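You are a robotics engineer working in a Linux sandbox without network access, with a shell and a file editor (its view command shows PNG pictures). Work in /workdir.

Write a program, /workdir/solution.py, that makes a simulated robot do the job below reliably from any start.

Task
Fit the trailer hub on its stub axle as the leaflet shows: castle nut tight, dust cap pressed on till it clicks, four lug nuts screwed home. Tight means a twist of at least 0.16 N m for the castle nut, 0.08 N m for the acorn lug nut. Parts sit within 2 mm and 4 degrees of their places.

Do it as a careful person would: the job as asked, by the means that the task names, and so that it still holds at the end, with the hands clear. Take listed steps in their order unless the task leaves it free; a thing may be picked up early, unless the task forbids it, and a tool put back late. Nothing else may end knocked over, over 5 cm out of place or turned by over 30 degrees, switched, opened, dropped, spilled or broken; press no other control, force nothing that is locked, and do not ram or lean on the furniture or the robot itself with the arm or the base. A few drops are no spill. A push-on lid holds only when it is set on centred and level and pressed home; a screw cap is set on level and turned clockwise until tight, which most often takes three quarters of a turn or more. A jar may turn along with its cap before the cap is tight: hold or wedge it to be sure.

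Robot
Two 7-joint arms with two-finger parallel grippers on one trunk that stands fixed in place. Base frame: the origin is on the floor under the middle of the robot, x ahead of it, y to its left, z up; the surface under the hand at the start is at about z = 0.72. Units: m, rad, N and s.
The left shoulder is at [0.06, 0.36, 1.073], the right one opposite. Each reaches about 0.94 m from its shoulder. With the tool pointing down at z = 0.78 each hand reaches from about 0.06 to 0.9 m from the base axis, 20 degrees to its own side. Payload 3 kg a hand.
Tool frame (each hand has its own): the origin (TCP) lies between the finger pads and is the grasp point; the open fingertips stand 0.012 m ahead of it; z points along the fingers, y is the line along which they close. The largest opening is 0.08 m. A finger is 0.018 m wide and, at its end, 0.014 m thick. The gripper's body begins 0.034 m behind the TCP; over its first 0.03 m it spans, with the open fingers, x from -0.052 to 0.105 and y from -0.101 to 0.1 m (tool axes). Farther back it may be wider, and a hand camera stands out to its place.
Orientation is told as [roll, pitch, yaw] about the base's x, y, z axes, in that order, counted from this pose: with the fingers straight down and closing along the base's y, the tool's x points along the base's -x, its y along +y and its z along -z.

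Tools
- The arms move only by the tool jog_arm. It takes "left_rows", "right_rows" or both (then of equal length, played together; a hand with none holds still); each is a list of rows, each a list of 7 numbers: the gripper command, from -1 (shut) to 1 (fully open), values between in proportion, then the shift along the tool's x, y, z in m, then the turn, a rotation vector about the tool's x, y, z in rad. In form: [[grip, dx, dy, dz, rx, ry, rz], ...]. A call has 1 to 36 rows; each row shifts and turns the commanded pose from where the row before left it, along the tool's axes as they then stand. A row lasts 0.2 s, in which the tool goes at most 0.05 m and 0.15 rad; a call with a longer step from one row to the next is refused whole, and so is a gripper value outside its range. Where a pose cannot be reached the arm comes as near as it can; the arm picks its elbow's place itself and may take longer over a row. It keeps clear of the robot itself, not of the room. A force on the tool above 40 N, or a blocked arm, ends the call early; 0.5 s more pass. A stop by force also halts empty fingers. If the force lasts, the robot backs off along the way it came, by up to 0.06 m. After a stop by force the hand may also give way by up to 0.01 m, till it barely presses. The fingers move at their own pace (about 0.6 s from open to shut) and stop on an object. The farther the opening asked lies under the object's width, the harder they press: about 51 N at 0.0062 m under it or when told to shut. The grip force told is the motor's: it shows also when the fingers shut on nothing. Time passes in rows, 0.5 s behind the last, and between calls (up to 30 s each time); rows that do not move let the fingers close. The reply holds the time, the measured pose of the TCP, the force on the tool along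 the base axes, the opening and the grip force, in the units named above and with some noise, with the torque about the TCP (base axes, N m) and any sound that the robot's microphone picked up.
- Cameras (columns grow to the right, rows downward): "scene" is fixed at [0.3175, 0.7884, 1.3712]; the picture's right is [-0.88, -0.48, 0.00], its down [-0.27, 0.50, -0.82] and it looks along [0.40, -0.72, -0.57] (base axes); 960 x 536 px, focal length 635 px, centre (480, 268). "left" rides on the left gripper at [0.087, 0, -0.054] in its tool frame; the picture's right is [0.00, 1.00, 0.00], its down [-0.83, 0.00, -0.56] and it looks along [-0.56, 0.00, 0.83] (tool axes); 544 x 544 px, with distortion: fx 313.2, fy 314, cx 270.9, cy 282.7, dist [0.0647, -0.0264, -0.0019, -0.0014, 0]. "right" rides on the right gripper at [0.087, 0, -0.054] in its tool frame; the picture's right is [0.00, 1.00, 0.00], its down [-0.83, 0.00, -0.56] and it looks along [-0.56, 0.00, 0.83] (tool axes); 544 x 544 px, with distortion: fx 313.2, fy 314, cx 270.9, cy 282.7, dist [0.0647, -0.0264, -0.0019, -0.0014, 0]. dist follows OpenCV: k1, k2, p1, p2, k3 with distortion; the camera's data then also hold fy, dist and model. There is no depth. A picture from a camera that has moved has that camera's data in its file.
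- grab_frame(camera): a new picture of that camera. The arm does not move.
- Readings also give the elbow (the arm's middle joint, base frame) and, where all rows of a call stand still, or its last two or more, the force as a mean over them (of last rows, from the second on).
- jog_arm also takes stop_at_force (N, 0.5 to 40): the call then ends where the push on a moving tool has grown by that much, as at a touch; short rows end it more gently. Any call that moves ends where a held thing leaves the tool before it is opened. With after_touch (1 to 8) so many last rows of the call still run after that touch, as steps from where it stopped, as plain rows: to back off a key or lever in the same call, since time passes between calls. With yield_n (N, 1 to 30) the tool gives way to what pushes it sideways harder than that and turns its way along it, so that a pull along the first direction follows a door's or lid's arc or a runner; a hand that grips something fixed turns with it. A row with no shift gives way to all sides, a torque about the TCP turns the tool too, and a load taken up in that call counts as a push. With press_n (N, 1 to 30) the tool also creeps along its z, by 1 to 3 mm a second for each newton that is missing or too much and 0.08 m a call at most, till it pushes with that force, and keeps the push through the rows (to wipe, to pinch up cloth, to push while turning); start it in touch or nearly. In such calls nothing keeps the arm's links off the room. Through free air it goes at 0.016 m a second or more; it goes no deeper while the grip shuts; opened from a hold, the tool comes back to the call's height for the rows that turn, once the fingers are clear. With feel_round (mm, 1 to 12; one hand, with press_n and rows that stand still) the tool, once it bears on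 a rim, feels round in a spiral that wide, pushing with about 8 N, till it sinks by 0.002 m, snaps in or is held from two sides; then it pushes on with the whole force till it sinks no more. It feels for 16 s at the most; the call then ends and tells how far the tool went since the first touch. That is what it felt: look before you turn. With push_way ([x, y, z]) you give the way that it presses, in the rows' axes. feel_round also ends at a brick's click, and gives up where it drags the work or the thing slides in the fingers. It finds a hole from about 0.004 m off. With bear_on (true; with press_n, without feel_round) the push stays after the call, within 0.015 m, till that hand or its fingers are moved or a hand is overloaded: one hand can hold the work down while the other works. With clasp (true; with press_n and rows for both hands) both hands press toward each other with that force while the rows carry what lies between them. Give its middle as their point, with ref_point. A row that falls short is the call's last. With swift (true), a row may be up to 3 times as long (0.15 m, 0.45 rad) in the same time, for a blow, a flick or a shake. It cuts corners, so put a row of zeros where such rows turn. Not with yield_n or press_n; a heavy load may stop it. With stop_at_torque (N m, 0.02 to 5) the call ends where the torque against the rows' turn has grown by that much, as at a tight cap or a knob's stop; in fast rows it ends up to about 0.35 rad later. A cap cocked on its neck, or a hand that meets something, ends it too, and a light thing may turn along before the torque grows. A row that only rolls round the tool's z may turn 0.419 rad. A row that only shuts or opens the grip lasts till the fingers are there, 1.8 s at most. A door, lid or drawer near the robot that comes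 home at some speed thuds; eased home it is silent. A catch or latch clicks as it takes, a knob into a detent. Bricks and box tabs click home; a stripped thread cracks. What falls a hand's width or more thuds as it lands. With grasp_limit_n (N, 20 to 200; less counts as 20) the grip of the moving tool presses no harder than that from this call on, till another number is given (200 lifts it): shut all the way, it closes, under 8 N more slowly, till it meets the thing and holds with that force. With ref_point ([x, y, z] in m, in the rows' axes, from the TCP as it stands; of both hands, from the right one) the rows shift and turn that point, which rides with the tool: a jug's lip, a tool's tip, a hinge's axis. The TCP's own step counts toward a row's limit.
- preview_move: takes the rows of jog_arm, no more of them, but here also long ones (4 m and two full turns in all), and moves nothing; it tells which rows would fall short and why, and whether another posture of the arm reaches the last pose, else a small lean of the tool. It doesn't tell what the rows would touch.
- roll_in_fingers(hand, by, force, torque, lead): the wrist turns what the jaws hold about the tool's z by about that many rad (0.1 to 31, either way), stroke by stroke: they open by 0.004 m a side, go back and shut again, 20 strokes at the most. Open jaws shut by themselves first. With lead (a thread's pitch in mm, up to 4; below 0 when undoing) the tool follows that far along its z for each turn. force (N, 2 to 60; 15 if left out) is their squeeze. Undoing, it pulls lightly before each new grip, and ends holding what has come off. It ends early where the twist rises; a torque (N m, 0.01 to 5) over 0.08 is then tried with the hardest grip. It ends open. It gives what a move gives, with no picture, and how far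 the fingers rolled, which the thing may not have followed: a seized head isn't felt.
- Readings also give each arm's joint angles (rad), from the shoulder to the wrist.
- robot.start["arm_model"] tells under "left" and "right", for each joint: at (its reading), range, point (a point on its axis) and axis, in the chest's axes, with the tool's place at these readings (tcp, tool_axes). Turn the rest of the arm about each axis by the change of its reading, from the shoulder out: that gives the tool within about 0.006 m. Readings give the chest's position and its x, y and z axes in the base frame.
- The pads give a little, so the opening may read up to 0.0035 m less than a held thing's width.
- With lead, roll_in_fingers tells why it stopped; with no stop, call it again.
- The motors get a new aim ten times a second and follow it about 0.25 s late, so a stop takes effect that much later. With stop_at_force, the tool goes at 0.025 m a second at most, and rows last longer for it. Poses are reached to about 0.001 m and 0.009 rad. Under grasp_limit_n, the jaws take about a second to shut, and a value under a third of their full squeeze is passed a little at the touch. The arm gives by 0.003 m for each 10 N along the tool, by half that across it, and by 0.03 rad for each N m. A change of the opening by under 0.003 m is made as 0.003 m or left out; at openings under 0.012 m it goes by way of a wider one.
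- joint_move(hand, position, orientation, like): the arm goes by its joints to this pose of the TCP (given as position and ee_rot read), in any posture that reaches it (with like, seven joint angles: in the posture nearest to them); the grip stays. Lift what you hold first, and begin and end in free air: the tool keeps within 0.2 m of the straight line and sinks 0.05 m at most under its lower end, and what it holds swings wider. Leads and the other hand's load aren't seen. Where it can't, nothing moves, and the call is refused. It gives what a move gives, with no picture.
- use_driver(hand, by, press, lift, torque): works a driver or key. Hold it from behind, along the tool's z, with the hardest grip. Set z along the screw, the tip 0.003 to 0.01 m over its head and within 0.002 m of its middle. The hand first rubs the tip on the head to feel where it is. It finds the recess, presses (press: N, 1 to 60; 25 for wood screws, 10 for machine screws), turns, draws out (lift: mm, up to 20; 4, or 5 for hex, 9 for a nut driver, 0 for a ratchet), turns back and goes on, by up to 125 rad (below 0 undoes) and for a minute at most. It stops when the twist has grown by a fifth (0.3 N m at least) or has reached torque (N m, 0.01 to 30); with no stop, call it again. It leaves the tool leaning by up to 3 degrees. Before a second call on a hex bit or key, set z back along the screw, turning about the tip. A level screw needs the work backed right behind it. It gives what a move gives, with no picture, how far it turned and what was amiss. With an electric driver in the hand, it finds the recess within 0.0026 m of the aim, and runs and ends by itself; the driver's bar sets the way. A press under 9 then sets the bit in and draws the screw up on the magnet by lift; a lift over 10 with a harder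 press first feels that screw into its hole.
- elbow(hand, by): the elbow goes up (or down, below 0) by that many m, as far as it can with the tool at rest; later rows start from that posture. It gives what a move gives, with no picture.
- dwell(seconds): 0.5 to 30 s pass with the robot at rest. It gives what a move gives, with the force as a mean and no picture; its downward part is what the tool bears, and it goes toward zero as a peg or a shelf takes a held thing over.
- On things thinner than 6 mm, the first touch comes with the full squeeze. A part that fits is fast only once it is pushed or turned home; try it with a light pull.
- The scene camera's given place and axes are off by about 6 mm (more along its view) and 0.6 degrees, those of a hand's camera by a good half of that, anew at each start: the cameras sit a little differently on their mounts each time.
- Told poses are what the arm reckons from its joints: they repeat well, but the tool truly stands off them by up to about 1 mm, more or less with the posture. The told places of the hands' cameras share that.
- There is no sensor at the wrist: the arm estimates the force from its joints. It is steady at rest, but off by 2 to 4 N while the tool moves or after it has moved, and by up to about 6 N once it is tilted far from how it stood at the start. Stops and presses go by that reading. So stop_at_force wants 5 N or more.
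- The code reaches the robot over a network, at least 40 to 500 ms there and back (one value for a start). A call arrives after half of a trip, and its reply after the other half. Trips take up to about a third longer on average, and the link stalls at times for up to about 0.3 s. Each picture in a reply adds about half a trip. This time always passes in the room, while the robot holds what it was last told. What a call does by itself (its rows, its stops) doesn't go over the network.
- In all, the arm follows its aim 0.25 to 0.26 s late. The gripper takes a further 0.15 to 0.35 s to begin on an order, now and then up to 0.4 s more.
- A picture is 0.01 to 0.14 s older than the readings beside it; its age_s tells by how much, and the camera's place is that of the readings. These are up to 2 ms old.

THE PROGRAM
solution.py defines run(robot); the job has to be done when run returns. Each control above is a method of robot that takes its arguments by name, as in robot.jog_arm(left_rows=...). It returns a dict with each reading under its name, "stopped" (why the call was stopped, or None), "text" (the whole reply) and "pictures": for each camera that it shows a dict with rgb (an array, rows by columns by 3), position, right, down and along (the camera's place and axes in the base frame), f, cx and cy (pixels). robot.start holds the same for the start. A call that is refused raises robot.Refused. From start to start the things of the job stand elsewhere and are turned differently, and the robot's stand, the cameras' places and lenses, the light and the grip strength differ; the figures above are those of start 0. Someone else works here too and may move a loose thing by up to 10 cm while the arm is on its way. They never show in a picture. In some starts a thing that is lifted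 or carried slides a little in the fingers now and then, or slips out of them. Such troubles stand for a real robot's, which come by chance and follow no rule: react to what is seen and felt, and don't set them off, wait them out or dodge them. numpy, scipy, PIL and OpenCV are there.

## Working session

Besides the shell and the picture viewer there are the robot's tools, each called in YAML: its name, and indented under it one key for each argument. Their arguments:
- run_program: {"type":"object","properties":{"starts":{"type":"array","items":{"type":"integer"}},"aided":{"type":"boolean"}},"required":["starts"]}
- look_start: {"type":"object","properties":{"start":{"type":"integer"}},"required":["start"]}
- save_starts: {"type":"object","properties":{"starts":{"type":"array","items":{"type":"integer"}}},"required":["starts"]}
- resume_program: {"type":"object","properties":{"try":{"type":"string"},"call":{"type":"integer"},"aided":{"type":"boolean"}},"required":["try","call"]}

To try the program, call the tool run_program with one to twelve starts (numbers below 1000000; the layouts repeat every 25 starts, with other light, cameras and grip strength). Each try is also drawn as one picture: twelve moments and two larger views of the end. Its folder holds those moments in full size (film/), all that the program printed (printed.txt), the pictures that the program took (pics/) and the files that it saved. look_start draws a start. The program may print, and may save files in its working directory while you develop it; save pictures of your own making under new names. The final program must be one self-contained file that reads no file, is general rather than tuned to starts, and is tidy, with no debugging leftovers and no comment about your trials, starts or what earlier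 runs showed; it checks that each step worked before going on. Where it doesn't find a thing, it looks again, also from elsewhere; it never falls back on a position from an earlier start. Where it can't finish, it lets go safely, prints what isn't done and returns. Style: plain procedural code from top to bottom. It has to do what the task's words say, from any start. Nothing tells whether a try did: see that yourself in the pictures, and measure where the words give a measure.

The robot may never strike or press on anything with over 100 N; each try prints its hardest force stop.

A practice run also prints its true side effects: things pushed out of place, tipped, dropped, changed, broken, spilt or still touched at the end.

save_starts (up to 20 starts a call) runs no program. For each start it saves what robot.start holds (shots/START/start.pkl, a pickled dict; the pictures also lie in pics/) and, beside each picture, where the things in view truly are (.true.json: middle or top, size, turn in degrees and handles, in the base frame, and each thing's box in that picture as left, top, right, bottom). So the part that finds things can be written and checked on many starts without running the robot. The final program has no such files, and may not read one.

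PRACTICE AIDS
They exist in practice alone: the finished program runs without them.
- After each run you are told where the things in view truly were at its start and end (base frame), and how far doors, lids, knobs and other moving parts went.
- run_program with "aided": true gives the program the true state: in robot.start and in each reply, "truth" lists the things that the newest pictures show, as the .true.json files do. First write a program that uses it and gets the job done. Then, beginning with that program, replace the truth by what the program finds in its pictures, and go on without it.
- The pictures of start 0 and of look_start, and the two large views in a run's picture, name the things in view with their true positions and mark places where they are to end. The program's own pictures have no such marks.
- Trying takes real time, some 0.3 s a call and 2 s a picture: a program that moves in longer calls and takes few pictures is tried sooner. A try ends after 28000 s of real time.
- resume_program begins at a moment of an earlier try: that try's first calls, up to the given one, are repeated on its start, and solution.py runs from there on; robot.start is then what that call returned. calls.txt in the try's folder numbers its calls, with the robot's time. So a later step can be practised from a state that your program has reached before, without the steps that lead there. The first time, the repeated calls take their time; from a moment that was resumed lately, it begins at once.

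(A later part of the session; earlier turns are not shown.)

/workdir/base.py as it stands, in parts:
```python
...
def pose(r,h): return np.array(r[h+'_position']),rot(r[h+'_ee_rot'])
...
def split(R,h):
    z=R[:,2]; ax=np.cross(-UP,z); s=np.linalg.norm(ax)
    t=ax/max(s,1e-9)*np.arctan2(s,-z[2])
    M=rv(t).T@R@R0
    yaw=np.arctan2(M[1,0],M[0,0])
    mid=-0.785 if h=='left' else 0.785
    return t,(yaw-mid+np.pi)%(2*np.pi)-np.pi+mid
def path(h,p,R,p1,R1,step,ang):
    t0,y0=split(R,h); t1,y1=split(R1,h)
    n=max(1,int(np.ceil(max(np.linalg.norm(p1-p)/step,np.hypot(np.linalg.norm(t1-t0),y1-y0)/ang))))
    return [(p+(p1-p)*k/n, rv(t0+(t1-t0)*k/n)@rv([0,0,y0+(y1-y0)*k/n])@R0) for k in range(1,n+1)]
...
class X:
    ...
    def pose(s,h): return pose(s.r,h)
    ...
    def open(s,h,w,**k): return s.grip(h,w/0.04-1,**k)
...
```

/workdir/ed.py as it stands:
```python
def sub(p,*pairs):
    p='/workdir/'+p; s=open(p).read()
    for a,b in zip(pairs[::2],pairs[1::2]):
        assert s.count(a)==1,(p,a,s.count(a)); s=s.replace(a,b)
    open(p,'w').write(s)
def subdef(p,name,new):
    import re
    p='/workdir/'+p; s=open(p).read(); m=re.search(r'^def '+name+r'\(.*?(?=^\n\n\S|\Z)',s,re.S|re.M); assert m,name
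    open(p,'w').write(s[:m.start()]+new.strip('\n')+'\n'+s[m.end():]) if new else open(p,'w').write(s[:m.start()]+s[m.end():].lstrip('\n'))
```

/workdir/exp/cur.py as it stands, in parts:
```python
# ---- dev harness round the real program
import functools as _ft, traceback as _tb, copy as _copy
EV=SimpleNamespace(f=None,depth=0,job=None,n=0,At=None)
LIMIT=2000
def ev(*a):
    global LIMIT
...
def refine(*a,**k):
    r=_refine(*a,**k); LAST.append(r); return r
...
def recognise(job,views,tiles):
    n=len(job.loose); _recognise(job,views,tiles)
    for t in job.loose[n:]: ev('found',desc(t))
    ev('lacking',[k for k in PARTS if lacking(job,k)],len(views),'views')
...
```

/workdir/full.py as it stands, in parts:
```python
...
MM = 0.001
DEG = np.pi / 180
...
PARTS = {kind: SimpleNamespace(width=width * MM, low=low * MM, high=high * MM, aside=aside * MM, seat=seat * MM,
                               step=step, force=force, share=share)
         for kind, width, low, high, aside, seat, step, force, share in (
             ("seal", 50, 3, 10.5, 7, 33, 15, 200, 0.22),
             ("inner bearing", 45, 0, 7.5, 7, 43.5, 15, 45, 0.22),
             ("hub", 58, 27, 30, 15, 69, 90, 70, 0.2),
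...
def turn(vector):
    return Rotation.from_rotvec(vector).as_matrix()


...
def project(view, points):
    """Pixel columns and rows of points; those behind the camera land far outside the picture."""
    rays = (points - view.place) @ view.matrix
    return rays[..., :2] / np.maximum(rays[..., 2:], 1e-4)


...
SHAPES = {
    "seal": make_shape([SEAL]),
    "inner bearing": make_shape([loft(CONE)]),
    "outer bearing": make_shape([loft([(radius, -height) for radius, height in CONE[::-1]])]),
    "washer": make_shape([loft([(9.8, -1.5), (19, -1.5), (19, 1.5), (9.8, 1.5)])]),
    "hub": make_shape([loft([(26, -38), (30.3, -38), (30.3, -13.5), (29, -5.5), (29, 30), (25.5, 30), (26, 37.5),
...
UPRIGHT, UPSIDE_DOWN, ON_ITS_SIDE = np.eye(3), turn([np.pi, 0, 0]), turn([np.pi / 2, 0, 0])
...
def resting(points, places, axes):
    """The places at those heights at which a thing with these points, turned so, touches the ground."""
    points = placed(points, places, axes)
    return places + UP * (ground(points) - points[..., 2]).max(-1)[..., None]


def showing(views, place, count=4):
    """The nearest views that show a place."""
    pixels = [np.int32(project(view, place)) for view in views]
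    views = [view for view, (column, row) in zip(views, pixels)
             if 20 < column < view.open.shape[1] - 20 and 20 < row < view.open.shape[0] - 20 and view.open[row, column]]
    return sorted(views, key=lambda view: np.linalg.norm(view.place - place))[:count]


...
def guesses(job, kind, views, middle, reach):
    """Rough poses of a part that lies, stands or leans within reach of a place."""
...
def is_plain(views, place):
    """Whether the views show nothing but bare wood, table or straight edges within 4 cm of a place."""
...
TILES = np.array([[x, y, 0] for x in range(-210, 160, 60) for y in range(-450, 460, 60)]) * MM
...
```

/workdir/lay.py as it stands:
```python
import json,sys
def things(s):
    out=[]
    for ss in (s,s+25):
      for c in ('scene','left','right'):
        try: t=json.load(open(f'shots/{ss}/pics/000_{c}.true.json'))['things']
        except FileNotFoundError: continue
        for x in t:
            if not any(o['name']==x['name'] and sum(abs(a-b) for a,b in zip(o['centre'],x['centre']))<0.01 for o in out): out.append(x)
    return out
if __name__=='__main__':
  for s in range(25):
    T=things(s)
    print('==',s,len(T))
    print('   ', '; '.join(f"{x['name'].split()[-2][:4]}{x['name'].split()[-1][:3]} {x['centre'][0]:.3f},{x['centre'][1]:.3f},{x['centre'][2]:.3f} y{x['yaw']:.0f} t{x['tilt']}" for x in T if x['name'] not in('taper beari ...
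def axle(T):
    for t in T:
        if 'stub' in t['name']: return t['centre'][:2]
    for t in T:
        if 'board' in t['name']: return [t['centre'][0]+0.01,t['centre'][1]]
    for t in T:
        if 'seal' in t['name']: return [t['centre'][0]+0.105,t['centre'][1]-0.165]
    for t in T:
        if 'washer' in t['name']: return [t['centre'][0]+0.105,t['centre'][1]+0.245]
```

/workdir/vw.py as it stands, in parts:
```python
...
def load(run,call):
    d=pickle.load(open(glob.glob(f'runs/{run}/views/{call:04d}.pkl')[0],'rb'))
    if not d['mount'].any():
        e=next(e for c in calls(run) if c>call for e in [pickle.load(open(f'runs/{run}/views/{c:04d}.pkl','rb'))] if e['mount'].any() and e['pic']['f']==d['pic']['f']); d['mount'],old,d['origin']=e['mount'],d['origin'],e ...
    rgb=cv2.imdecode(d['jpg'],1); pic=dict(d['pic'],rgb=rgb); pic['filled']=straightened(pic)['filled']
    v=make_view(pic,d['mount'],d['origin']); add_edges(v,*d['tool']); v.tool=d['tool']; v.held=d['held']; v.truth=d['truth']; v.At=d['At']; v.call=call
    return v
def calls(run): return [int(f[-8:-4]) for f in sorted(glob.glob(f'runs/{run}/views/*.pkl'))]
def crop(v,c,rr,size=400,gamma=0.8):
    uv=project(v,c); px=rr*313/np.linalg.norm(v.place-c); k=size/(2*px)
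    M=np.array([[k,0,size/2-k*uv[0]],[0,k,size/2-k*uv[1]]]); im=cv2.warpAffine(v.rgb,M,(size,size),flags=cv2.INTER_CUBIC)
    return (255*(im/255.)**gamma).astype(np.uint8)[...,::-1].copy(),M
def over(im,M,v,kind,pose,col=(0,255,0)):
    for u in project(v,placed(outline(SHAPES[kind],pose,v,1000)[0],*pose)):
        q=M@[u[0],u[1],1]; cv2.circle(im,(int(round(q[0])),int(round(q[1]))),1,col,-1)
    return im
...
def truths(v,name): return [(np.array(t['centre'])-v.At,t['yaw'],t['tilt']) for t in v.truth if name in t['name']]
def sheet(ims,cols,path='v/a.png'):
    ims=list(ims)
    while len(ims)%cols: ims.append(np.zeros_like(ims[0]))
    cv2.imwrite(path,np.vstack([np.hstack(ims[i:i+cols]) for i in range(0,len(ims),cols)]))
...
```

```bash
cd /workdir; for r in runs/024_start{106,116,124} runs/018_*; do echo "== $r"; sed -n '/CHECKPOINT lugs/,$p' $r/ev.txt | grep -E "upright" | sed -E 's/.*upright (hub|lug nut) fit\[\(([^)]*)\).* sh([-0-9.]*) sc([-0-9]*).*TRUE d\(([^)]*)\).*/\1|\2|\3|\4|\5/' | awk -F'|' '{split($2,p,","); split($5,d,","); if($1=="hub") printf "h%s ", $3; else printf "n%s%s(%s) ; ", (d[1]*d[1]+d[2]*d[2]<25?"+":"-"), $3, (d[1]*d[1]+d[2]*d[2]<25?p[3] "/" p[3]+d[3]:$4)}'; echo; done; grep -h "upright" runs/024_start{106,116,124}/ev.txt | grep -v "hub\|lug" | sed 's/  */ /g' | cut -c1-130
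```

```text
== runs/024_start106
h0.21 n-0.06(-61) ; h0.18 n+0.24(85.6/86) ; h0.16 n+0.27(78.1/79) ; h0.17 n-0.03(-87) ; h0.17 n+0.24(85.3/86) ; h0.16 n+0.33(77.1/78) ; h0.15 n-0.08(-32) ; h0.18 n-0.07(-41) ; h0.18 n+0.27(85.2/86) ; h0.17 n+0.31(76.8/78) ; h0.14 n-0.05(-72) ; h0.15 n-0.04(-92) ; 
== runs/024_start116
h0.22 n-0.07(-39) ; h0.21 n+0.31(85.1/85) ; h0.17 n+0.26(76.6/78) ; h0.16 n-0.09(-12) ; h0.18 n+0.30(85.0/85) ; h0.15 n+0.25(77.6/78) ; h0.15 n-0.10(2) ; h0.17 n+0.30(84.9/85) ; h0.15 n+0.25(76.5/78) ; h0.14 n-0.11(15) ; 
== runs/024_start124
h0.22 n-0.05(-67) ; h0.19 n+0.30(84.4/85) ; h0.16 n+0.26(77.0/78) ; h0.15 n-0.07(-44) ; h0.17 n+0.29(84.7/85) ; h0.15 n+0.26(77.0/78) ; h0.14 n-0.07(-38) ; h0.16 n+0.28(84.5/85) ; h0.15 n+0.26(76.7/78) ; h0.14 n-0.08(-29) ; h0.14 n+0.29(84.2/85) ; h0.13 n+0.29(77.5/78) ; h0.12 n+0.26(75.8/78) ; 
== runs/018_start1
h0.27 n-0.07(-41) ; h0.20 n+0.32(85.7/85) ; h0.21 n+0.32(78.4/78) ; 
== runs/018_start11
h0.24 n-0.05(-67) ; h0.21 n+0.31(84.9/85) ; h0.18 n+0.27(77.1/78) ; 
== runs/018_start13
h0.24 n-0.05(-61) ; h0.22 n+0.30(86.0/85) ; h0.18 n+0.31(78.3/78) ; h0.18 n+0.29(78.3/78) ; h0.19 n-0.09(-16) ; h0.20 n+0.30(86.0/85) ; 
== runs/018_start22
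h0.26 n-0.07(-37) ; h0.17 n-0.08(-25) ; h0.23 n+0.29(84.7/85) ; 
== runs/018_start3
h0.23 n-0.06(-57) ; h0.23 n+0.28(85.0/85) ; h0.19 n+0.32(78.2/78) ; h0.19 n+0.33(78.2/78) ; h0.18 n-0.02(-100) ; h0.21 n+0.28(84.8/85) ; 
== runs/018_start5
h0.27 n-0.06(-52) ; h0.24 n+0.29(84.9/86) ; h0.23 n+0.28(77.7/78) ; h0.23 n-0.05(-71) ; 
== runs/018_start7
h0.23 n-0.07(-39) ; h0.21 n+0.31(85.3/85) ; h0.19 n+0.31(77.2/78) ; h0.17 n+0.29(76.9/78) ; h0.17 n-0.08(-31) ; h0.20 n+0.35(85.5/85) ; 
== runs/018_start9
h0.23 n-0.05(-69) ; h0.00 
175 265s upright seal fit[(-0.1,0.7,32.3) tilt1 dir98 sh0.05 sc-77] yaw2 2 views TRUE d(-0.9,-0.7,66.7) y-71 t39
181 277s upright seal fit[(-0.1,0.4,32.6) tilt1 dir152 sh0.06 sc-148] yaw1 4 views TRUE d(-0.9,-0.4,66.4) y-71 t39
191 299s upright seal fit[(0.3,0.4,33.3) tilt0 dir-140 sh0.33 sc378] yaw-4 2 views TRUE d(-0.3,-0.4,-0.3) y-63 t0
253 390s upright inner bearing fit[(0.1,0.6,44.7) tilt1 dir104 sh0.28 sc305] yaw4 2 views TRUE d(-0.1,-0.6,-0.7) y-75 t0
347 544s upright outer bearing fit[(-0.3,0.7,102.5) tilt2 dir125 sh0.12 sc32] yaw-9 2 views TRUE d(1.3,-0.7,7.5) y-47 t170
353 556s upright outer bearing fit[(0.9,-0.1,106.8) tilt1 dir161 sh0.09 sc-31] yaw-4 4 views TRUE d(0.1,0.1,3.2) y-47 t170
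363 574s upright outer bearing fit[(-0.3,1.0,104.2) tilt1 dir3 sh0.36 sc459] yaw3 2 views TRUE d(0.3,-1.0,-1.2) y-47 t180
396 627s upright washer fit[(0.7,0.6,112.1) tilt2 dir163 sh0.29 sc193] yaw-2 2 views TRUE d(0.3,-0.6,-0.1) y-37 t0
487 834s upright castle nut fit[(-0.4,0.4,121.6) tilt1 dir166 sh0.27 sc281] yaw0 2 views TRUE d(0.4,-0.4,-0.6) y120 t0
706 1214s upright dust cap fit[(0.4,0.1,119.1) tilt1 dir-169 sh0.44 sc742] yaw-3 2 views TRUE d(0.6,-0.1,-1.1) y130 t0
386 739s upright seal fit[(-0.0,0.3,33.6) tilt0 dir-102 sh0.39 sc475] yaw-0 2 views TRUE d(0.0,-0.3,-0.6) y-45 t0
419 797s upright inner bearing fit[(0.4,0.3,44.3) tilt1 dir69 sh0.29 sc327] yaw4 2 views TRUE d(-0.4,0.7,-0.3) y-61 t0
485 914s upright outer bearing fit[(0.0,-0.2,102.7) tilt1 dir101 sh0.39 sc522] yaw2 2 views TRUE d(-0.0,0.2,0.3) y-57 t180
518 970s upright washer fit[(-0.8,0.1,111.8) tilt2 dir-137 sh0.31 sc200] yaw-2 2 views TRUE d(0.8,-0.1,-0.8) y-13 t0
605 1188s upright castle nut fit[(-0.3,0.0,120.6) tilt1 dir171 sh0.31 sc332] yaw0 2 views TRUE d(0.3,-0.0,0.4) y-120 t0
643 1255s upright dust cap fit[(0.1,-0.0,118.0) tilt0 dir156 sh0.48 sc822] yaw1 2 views TRUE d(-0.1,0.0,0.0) y5 t0
143 237s upright seal fit[(-0.0,0.5,32.0) tilt1 dir-140 sh0.08 sc-34] yaw2 2 views TRUE d(0.0,-0.5,66.0) y-51 t33
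149 250s upright seal fit[(-0.0,0.3,31.8) tilt1 dir-152 sh0.08 sc-67] yaw0 4 views TRUE d(0.0,-0.3,66.2) y-51 t33
159 274s upright seal fit[(-0.1,0.1,33.1) tilt0 dir149 sh0.39 sc497] yaw-3 2 views TRUE d(0.1,-0.1,-0.1) y-47 t0
192 335s upright inner bearing fit[(0.3,-0.3,44.0) tilt1 dir-172 sh0.30 sc359] yaw3 2 views TRUE d(-0.3,0.3,0.0) y-82 t0
258 455s upright outer bearing fit[(0.2,0.0,103.4) tilt2 dir42 sh0.39 sc523] yaw2 2 views TRUE d(-0.2,-0.0,0.6) y-13 t178
291 516s upright washer fit[(-0.0,0.0,111.4) tilt1 dir128 sh0.31 sc214] yaw-2 2 views TRUE d(0.0,-0.0,0.6) y1 t2
382 738s upright castle nut fit[(-0.2,0.1,120.3) tilt1 dir151 sh0.33 sc381] yaw-0 2 views TRUE d(0.2,-0.1,0.7) y-180 t0
421 811s upright dust cap fit[(0.1,0.2,118.0) tilt0 dir143 sh0.42 sc754] yaw0 2 views TRUE d(-0.1,-0.2,0.0) y162 t0
```

```bash
cd /workdir; cat vw.py | head -30; python vw.py full 024_start116:1076,1079,1082 024_start124:946,949,952
```

```text
import sys,glob,pickle,cv2,numpy as np
import full
from full import *
np.set_printoptions(precision=2,suppress=True,linewidth=200)
def load(run,call):
    d=pickle.load(open(glob.glob(f'runs/{run}/views/{call:04d}.pkl')[0],'rb'))
    if not d['mount'].any():
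        e=next(e for c in calls(run) if c>call for e in [pickle.load(open(f'runs/{run}/views/{c:04d}.pkl','rb'))] if e['mount'].any() and e['pic']['f']==d['pic']['f']); d['mount'],old,d['origin']=e['mount'],d['origin'],e['origin']; d['tool']=(d['tool'][0]+old-d['origin'],*d['tool'][1:])
    rgb=cv2.imdecode(d['jpg'],1); pic=dict(d['pic'],rgb=rgb); pic['filled']=straightened(pic)['filled']
    v=make_view(pic,d['mount'],d['origin']); add_edges(v,*d['tool']); v.tool=d['tool']; v.held=d['held']; v.truth=d['truth']; v.At=d['At']; v.call=call
    return v
def calls(run): return [int(f[-8:-4]) for f in sorted(glob.glob(f'runs/{run}/views/*.pkl'))]
def crop(v,c,rr,size=400,gamma=0.8):
    uv=project(v,c); px=rr*313/np.linalg.norm(v.place-c); k=size/(2*px)
    M=np.array([[k,0,size/2-k*uv[0]],[0,k,size/2-k*uv[1]]]); im=cv2.warpAffine(v.rgb,M,(size,size),flags=cv2.INTER_CUBIC)
    return (255*(im/255.)**gamma).astype(np.uint8)[...,::-1].copy(),M
def over(im,M,v,kind,pose,col=(0,255,0)):
    for u in project(v,placed(outline(SHAPES[kind],pose,v,1000)[0],*pose)):
        q=M@[u[0],u[1],1]; cv2.circle(im,(int(round(q[0])),int(round(q[1]))),1,col,-1)
    return im
def held_pose(v): return v.tool[0]+v.tool[1]@v.held.pose[0],v.tool[1]@v.held.pose[1]
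def truths(v,name): return [(np.array(t['centre'])-v.At,t['yaw'],t['tilt']) for t in v.truth if name in t['name']]
def sheet(ims,cols,path='v/a.png'):
    ims=list(ims)
    while len(ims)%cols: ims.append(np.zeros_like(ims[0]))
    cv2.imwrite(path,np.vstack([np.hstack(ims[i:i+cols]) for i in range(0,len(ims),cols)]))
if __name__=='__main__':
    ims=[]; mode=sys.argv[1]
    for a in sys.argv[2:]:
        run,cs=a.split(':')Traceback (most recent call last):
  File "/workdir/vw.py", line 32, in <module>
    v=load(run,int(c))
  File "/workdir/vw.py", line 6, in load
    d=pickle.load(open(glob.glob(f'runs/{run}/views/{call:04d}.pkl')[0],'rb'))
                       ~~~~~~~~~~~~~~~~~~~~~~~~~~~~~~~~~~~~~~~~~~~~~^^^
IndexError: list index out of range
```

```bash
cd /workdir; ls runs/024_start124/views | tail -3; ls runs/024_start116/views | awk -F. '$1>=1070 && $1<=1083'; A=$(ls runs/024_start124/views | tail -3 | sed 's/.pkl//' | awk '{printf "%s%d", (NR>1?",":""), $1}'); B=$(ls runs/024_start116/views | awk -F. '$1>=1070 && $1<=1083' | tail -3 | sed 's/.pkl//' | awk '{printf "%s%d", (NR>1?",":""), $1}'); tail -12 vw.py; python vw.py full 024_start116:$B 024_start124:$A
```

```text
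0947.pkl
0950.pkl
0953.pkl
1077.pkl
1080.pkl
1083.pkl
    ims=[]; mode=sys.argv[1]
    for a in sys.argv[2:]:
        run,cs=a.split(':')
        for c in cs.split(','):
            v=load(run,int(c))
            if mode=='held':
                p=held_pose(v); im,M=crop(v,p[0],max(SHAPES[v.held.kind].radius*1.5,0.03)); over(im,M,v,v.held.kind,p)
            elif mode=='full': im=cv2.resize((255*(v.rgb/255.)**0.8).astype(np.uint8)[...,::-1],(400,400),interpolation=cv2.INTER_AREA)
            else:
                x=[float(t) for t in mode.split(',')]; im,M=crop(v,np.array(x[:3])*MM,x[3]*MM)
            cv2.putText(im,f'{run}:{c}',(4,14),0,0.45,(0,255,255),1); ims.append(im)
    sheet(ims,min(len(ims),3 if len(ims)<7 else 4))
```

View /workdir/v/a.png

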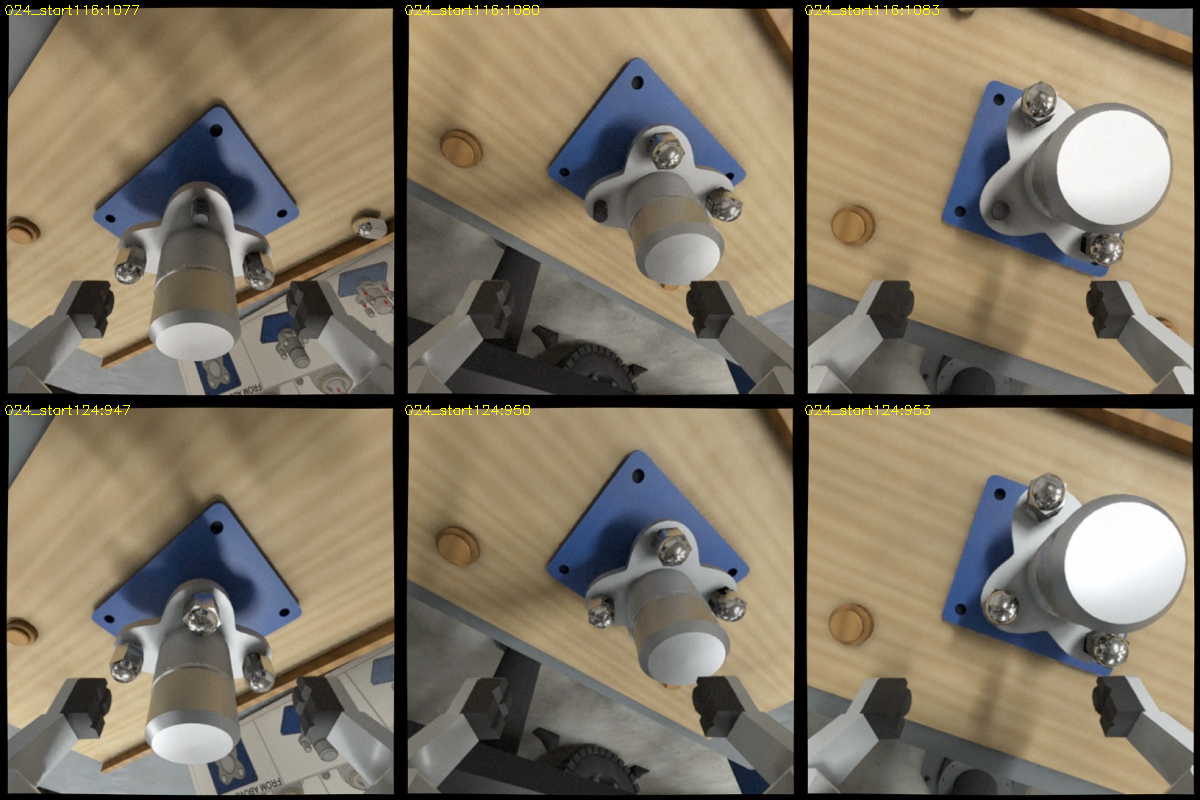

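```bash
cd /workdir; export OMP_NUM_THREADS=1 OPENBLAS_NUM_THREADS=1; cat > /tmp/q1.py <<'EOF'
import sys; sys.path.insert(0,'/workdir')
from vw import *
run='024_start116'; P=np.array([131,131,10.])*MM
V=[load(run,c) for c in calls(run) if c<=86]
S=showing(V,P,8); print([(v.call,int(np.linalg.norm(v.place-P)*1000)) for v in S])
sheet([crop(v,P,0.05,250)[0] for v in S],4)
# coverage of the bench by the survey: distance of the 2nd nearest view
for x in range(-210,160,60): print(x,[int(np.linalg.norm(showing(V,np.array([x,y,10])*MM,2)[-1].place-np.array([x,y,10])*MM)*100) if showing(V,np.array([x,y,10])*MM,2) else -1 for y in range(-450,460,60)])
EOF
python /tmp/q1.py; python - <<'EOF'
import sys; sys.path.insert(0,'/workdir')
import lay,numpy as np
P=[]
for s in range(25):
    T=lay.things(s); o=np.array([*lay.axle(T),0.732])
    for t in T:
        if any(k in t['name'] for k in('acorn','castle','dust','alloy')): P.append((t['name'][:5],*np.round((np.array(t['centre'])-o)[:2]*1000)))
import collections
for k in ('acorn','castl','dust ','alloy'):
    A=np.array([p[1:] for p in P if p[0]==k]); print(k,len(A),A.min(0),A.max(0))
print(sorted((int(x),int(y)) for k,x,y in P if k!='alloy' and y>50))
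EOF
```

```text
[(83, 261), (28, 281), (34, 323), (31, 324), (86, 351), (11, 353), (40, 402), (74, 411)]
-210 [24, 25, 28, 32, 31, 31, 30, 23, 27, 31, 30, 20, 21, 23, 26, 31]
-150 [26, 24, 26, 30, 30, 27, 23, 22, 22, 23, 23, 21, 22, 24, 28, 32]
-90 [23, 23, 26, 28, 27, 21, 23, 23, 24, 23, 22, 23, 23, 25, 30, 34]
-30 [24, 24, 27, 30, 25, 22, 20, 20, 25, 24, 20, 21, 22, 26, 30, 35]
30 [25, 24, 27, 25, 25, 21, 20, 23, 26, 22, 21, 25, 23, 26, 30, 40]
90 [29, 27, 27, 28, 30, 25, 24, 27, 29, 27, 26, 28, 25, 28, 32, 44]
150 [33, 31, 31, 32, 33, 29, 26, 30, 30, 29, 28, 30, 29, 31, 35, 49]
acorn 100 [-205. -407.] [133. 176.]
castl 25 [-190. -383.] [130. -82.]
dust  25 [-191. -383.] [119.  -8.]
alloy 25 [-127.  157.] [ 90. 340.]
[(-191, 104), (-144, 52), (-45, 117), (39, 176), (106, 112), (129, 88), (131, 131)]
```

View /workdir/v/a.png

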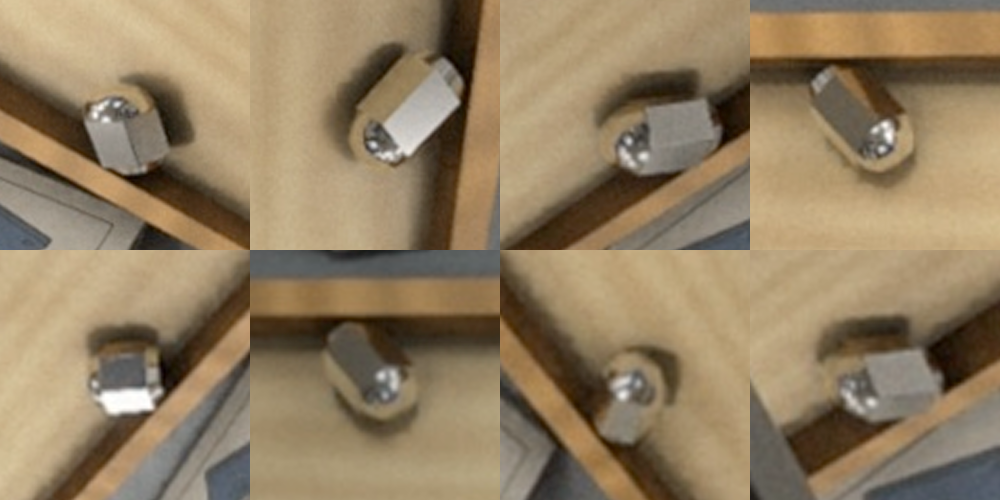

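```bash
cd /workdir; export OMP_NUM_THREADS=1 OPENBLAS_NUM_THREADS=1; cat > /tmp/q2.py <<'EOF'
import sys; sys.path.insert(0,'/workdir')
from vw import *
run='024_start116'; P=np.array([131,131,10.])*MM
V=[load(run,c) for c in calls(run) if c<=86]
job=SimpleNamespace(loose=[],fitted=[],todo=list(PARTS)+['lug nut']*3,setbacks=0,empty=[])
_scan=full.scan
def scan2(job,kind,views,tiles,count):
    if kind=='lug nut':
        F=[]
        for tile in tiles:
            near=showing(views,tile)
            if not is_plain(near,tile): F.append((guesses(job,kind,near,tile,30*MM)[0],tile))
            elif np.linalg.norm(tile-P)<0.06: print('plain',tile)
        F.sort(key=lambda f:-f[0][0]); print(len(F),'tiles')
        for i,((s,p),t) in enumerate(F):
            if i<16 or np.linalg.norm(t-P)<0.06: print(i,'%.2f'%s,t*1000,p[0]*1000)
    r=_scan(job,kind,views,tiles,count)
    if kind=='lug nut': print([(np.round(f.pose[0]*1000).tolist(),round(float(f.share),2),int(f.score)) for f in r])
    return r
full.scan=scan2
full.recognise(job,V,TILES)
R=turn([0,0,-50*DEG])@ON_ITS_SIDE
for R in (R,R@UPSIDE_DOWN):
    f=refine(SHAPES['lug nut'],(P,R),showing(V,P),1.5*MM,6*DEG); print(f.pose[0]*1000,f.share,f.score,resting(SHAPES['lug nut'].shell,P,R)*1000)
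EOF
python /tmp/q2.py
```

```text
61 tiles
0 8.02 [-150.   30.    0.] [-135.     36.      9.75]
1 7.77 [-150.  -90.    0.] [-138.   -111.      9.75]
2 6.81 [ 30. -90.   0.] [   6.   -114.      9.75]
3 5.33 [-30. -90.   0.] [  -3.   -114.      9.03]
4 5.19 [-30.  90.   0.] [-57.    78.    16.34]
5 5.03 [30. 90.  0.] [57.   78.   16.34]
6 4.85 [  30. -150.    0.] [   0.   -120.      9.75]
7 4.59 [ -30. -150.    0.] [ -15. -120.   14.]
8 4.41 [-150.  270.    0.] [-120.   258.     8.9]
9 3.89 [-90. -90.   0.] [-63.   -78.    19.75]
10 3.49 [150. 330.   0.] [141.   354.    23.27]
11 3.14 [150. 150.   0.] [132. 135.  14.]
12 3.13 [-150.  390.    0.] [-168.    360.      9.61]
13 3.03 [-30. -30.   0.] [-6. -0. 24.]
14 2.71 [ 30. -30.   0.] [12.   -0.   19.75]
15 2.61 [-210. -150.    0.] [-189.   -150.      3.03]
20 2.18 [ 90. 150.   0.] [120. 135.  14.]
26 1.84 [90. 90.  0.] [63.  75.  17.5]
40 1.10 [150.  90.   0.] [141.   111.    30.81]
[([1.0, -116.0, 11.0], 0.23, 205), ([-138.0, -110.0, 10.0], 0.18, 161), ([-135.0, 36.0, 12.0], 0.16, 113), ([2.0, -117.0, 12.0], 0.16, 92), ([141.0, 354.0, 24.0], 0.14, 36), ([-4.0, -115.0, 7.0], 0.12, 30), ([-57.0, 79.0, 14.0], 0.12, 23), ([-120.0, 258.0, 9.0], 0.0, 0), ([55.0, 79.0, 15.0], 0.08, -34), ([131.0, 135.0, 14.0], 0.07, -37), ([-13.0, -116.0, 11.0], 0.07, -49), ([-60.0, -79.0, 21.0], 0.05, -97)]
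[132.12 134.03  11.94] 0.09202482602763072 -10.989298343658447 [131.   131.    19.75]
[133.01 134.52  11.8 ] 0.08229507849530818 -29.897006034851074 [131. 131.  16.]
```

```bash
cd /workdir; export OMP_NUM_THREADS=1 OPENBLAS_NUM_THREADS=1; cat > /tmp/q3.py <<'EOF'
import sys; sys.path.insert(0,'/workdir')
from vw import *
run='024_start116'; P=np.array([131,131,10.])*MM
V=[load(run,c) for c in (83,28,34,31,86,11,40,74)]
R=turn([0,0,-50*DEG])@ON_ITS_SIDE; ims=[]
for v in V:
    d=pickle.load(open(f'runs/{run}/views/{v.call:04d}.pkl','rb'))
    T=[t for t in truths(v,'acorn') if np.linalg.norm(t[0]-P)<0.05]
    print(v.call,d['mount']*1000,d['origin'],project(v,P),T, d['pic'].get('age_s'))
    im,M=crop(v,P,0.04,250); ims.append(over(im,M,v,'lug nut',(P,R)))
sheet(ims,4)
EOF
python /tmp/q3.py
```

```text
83 [ 0.29 -4.16  0.47 -9.39 -3.18  1.59] [0.77 0.12 0.73] [ 90.27 238.98] [(array([0.13, 0.13, 0.01]), -50.0, 90)] 0.046
28 [0. 0. 0. 0. 0. 0.] [0.77 0.12 0.73] [419.88  81.6 ] [(array([0.13, 0.13, 0.01]), -50.0, 90)] 0.027
34 [0. 0. 0. 0. 0. 0.] [0.77 0.12 0.73] [481.45 223.97] [(array([0.13, 0.13, 0.01]), -50.0, 90)] 0.034
31 [0. 0. 0. 0. 0. 0.] [0.77 0.12 0.73] [115.05 125.4 ] [(array([0.13, 0.13, 0.01]), -50.0, 90)] 0.048
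86 [ 0.29 -4.16  0.47 -9.39 -3.18  1.59] [0.77 0.12 0.73] [249.37 396.31] [(array([0.13, 0.13, 0.01]), -50.0, 90)] 0.035
11 [0. 0. 0. 0. 0. 0.] [0.76 0.12 0.73] [130.91 139.48] [(array([0.13, 0.13, 0.01]), -50.0, 90)] 0.035
40 [0. 0. 0. 0. 0. 0.] [0.77 0.12 0.73] [229.89 420.79] [(array([0.13, 0.13, 0.01]), -50.0, 90)] 0.052
74 [ 0.29 -4.16  0.47 -9.39 -3.18  1.59] [0.77 0.12 0.73] [488.95 387.8 ] [(array([0.13, 0.13, 0.01]), -50.0, 90)] 0.049
```

View /workdir/v/a.png

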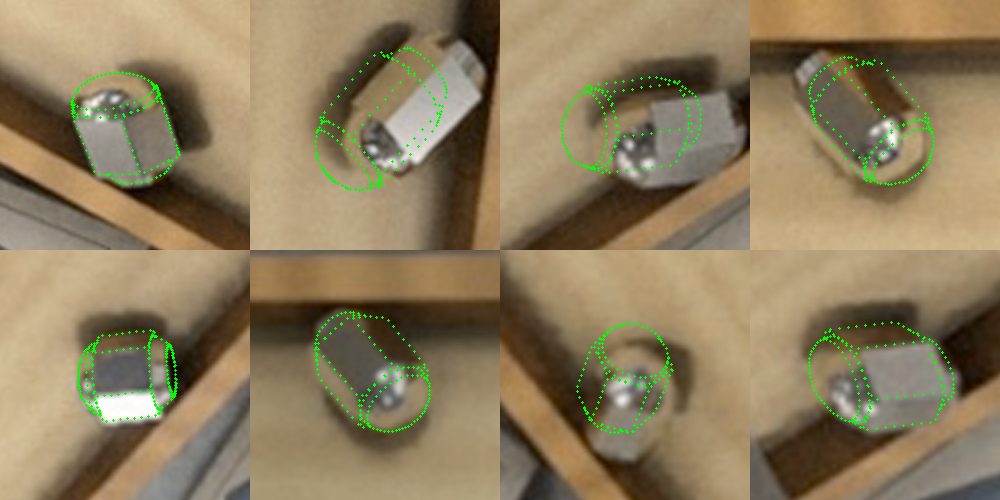

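```bash
cd /workdir; export OMP_NUM_THREADS=1 OPENBLAS_NUM_THREADS=1; python - <<'EOF'
import sys; sys.path.insert(0,'/workdir')
from ed import *
sub('vw.py',"if e['mount'].any() and e['pic']['f']==d['pic']['f'])","if e['mount'].any() and hands(run)[c]==hands(run)[call])",
"def calls(run)","import functools\n@functools.cache\ndef hands(run): return {int(l.split()[0]):l.split()[2] for l in open(f'runs/{run}/log.txt') if ' grab_frame ' in l and l[0]!='#'}\ndef calls(run)")
EOF
python /tmp/q2.py
```

```text
58 tiles
0 9.42 [-150.   30.    0.] [-135.     36.      9.75]
1 9.28 [-150.  -90.    0.] [-138.   -111.      9.75]
2 8.26 [ 30. -90.   0.] [   3.   -117.      9.75]
3 5.37 [-30. -90.   0.] [  -3.   -114.      9.03]
4 5.35 [ -30. -150.    0.] [ -15. -120.   14.]
5 5.29 [-30.  90.   0.] [-60.    78.    16.34]
6 5.07 [30. 90.  0.] [57.   78.   16.34]
7 4.41 [-150.  270.    0.] [-120.   258.     8.9]
8 4.41 [  30. -150.    0.] [   0.   -120.      9.75]
9 3.97 [150. 150.   0.] [129.   132.    10.28]
10 3.64 [-90. -90.   0.] [-63.   -78.    19.75]
11 3.49 [150. 330.   0.] [141.   354.    23.27]
12 2.70 [-30. -30.   0.] [-6. -0. 24.]
13 2.68 [-210.  450.    0.] [-240.    477.     -2.25]
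14 2.61 [-30.  30.   0.] [-9.   12.   19.75]
15 2.49 [ -90. -150.    0.] [-111.   -147.      9.75]
22 1.88 [ 90. 150.   0.] [117. 135.  14.]
33 1.37 [150.  90.   0.] [129.   108.     9.61]
42 1.23 [90. 90.  0.] [63.  75.  17.5]
[([-138.0, -110.0, 11.0], 0.24, 273), ([1.0, -116.0, 11.0], 0.23, 222), ([-134.0, 36.0, 11.0], 0.18, 140), ([-4.0, -115.0, 7.0], 0.13, 45), ([140.0, 354.0, 24.0], 0.14, 37), ([-60.0, 77.0, 14.0], 0.1, 1), ([-120.0, 258.0, 9.0], 0.0, 0), ([-1.0, -119.0, 10.0], 0.08, -27), ([128.0, 132.0, 11.0], 0.08, -31), ([55.0, 79.0, 15.0], 0.07, -46), ([-13.0, -117.0, 11.0], 0.07, -50), ([-60.0, -80.0, 22.0], 0.05, -104)]
[131.47 131.8   10.47] 0.2092309394296734 155.2919578552246 [131.   131.    19.75]
[132.79 132.74  10.52] 0.1876698775764109 149.77594604492185 [131. 131.  16.]
```

```bash
cd /workdir; grep -l "recognise(" t*.py; cat $(grep -l "recognise(" t*.py | sort -V | tail -1); ls -d runs/014_* | wc -l
```

```text
12
```

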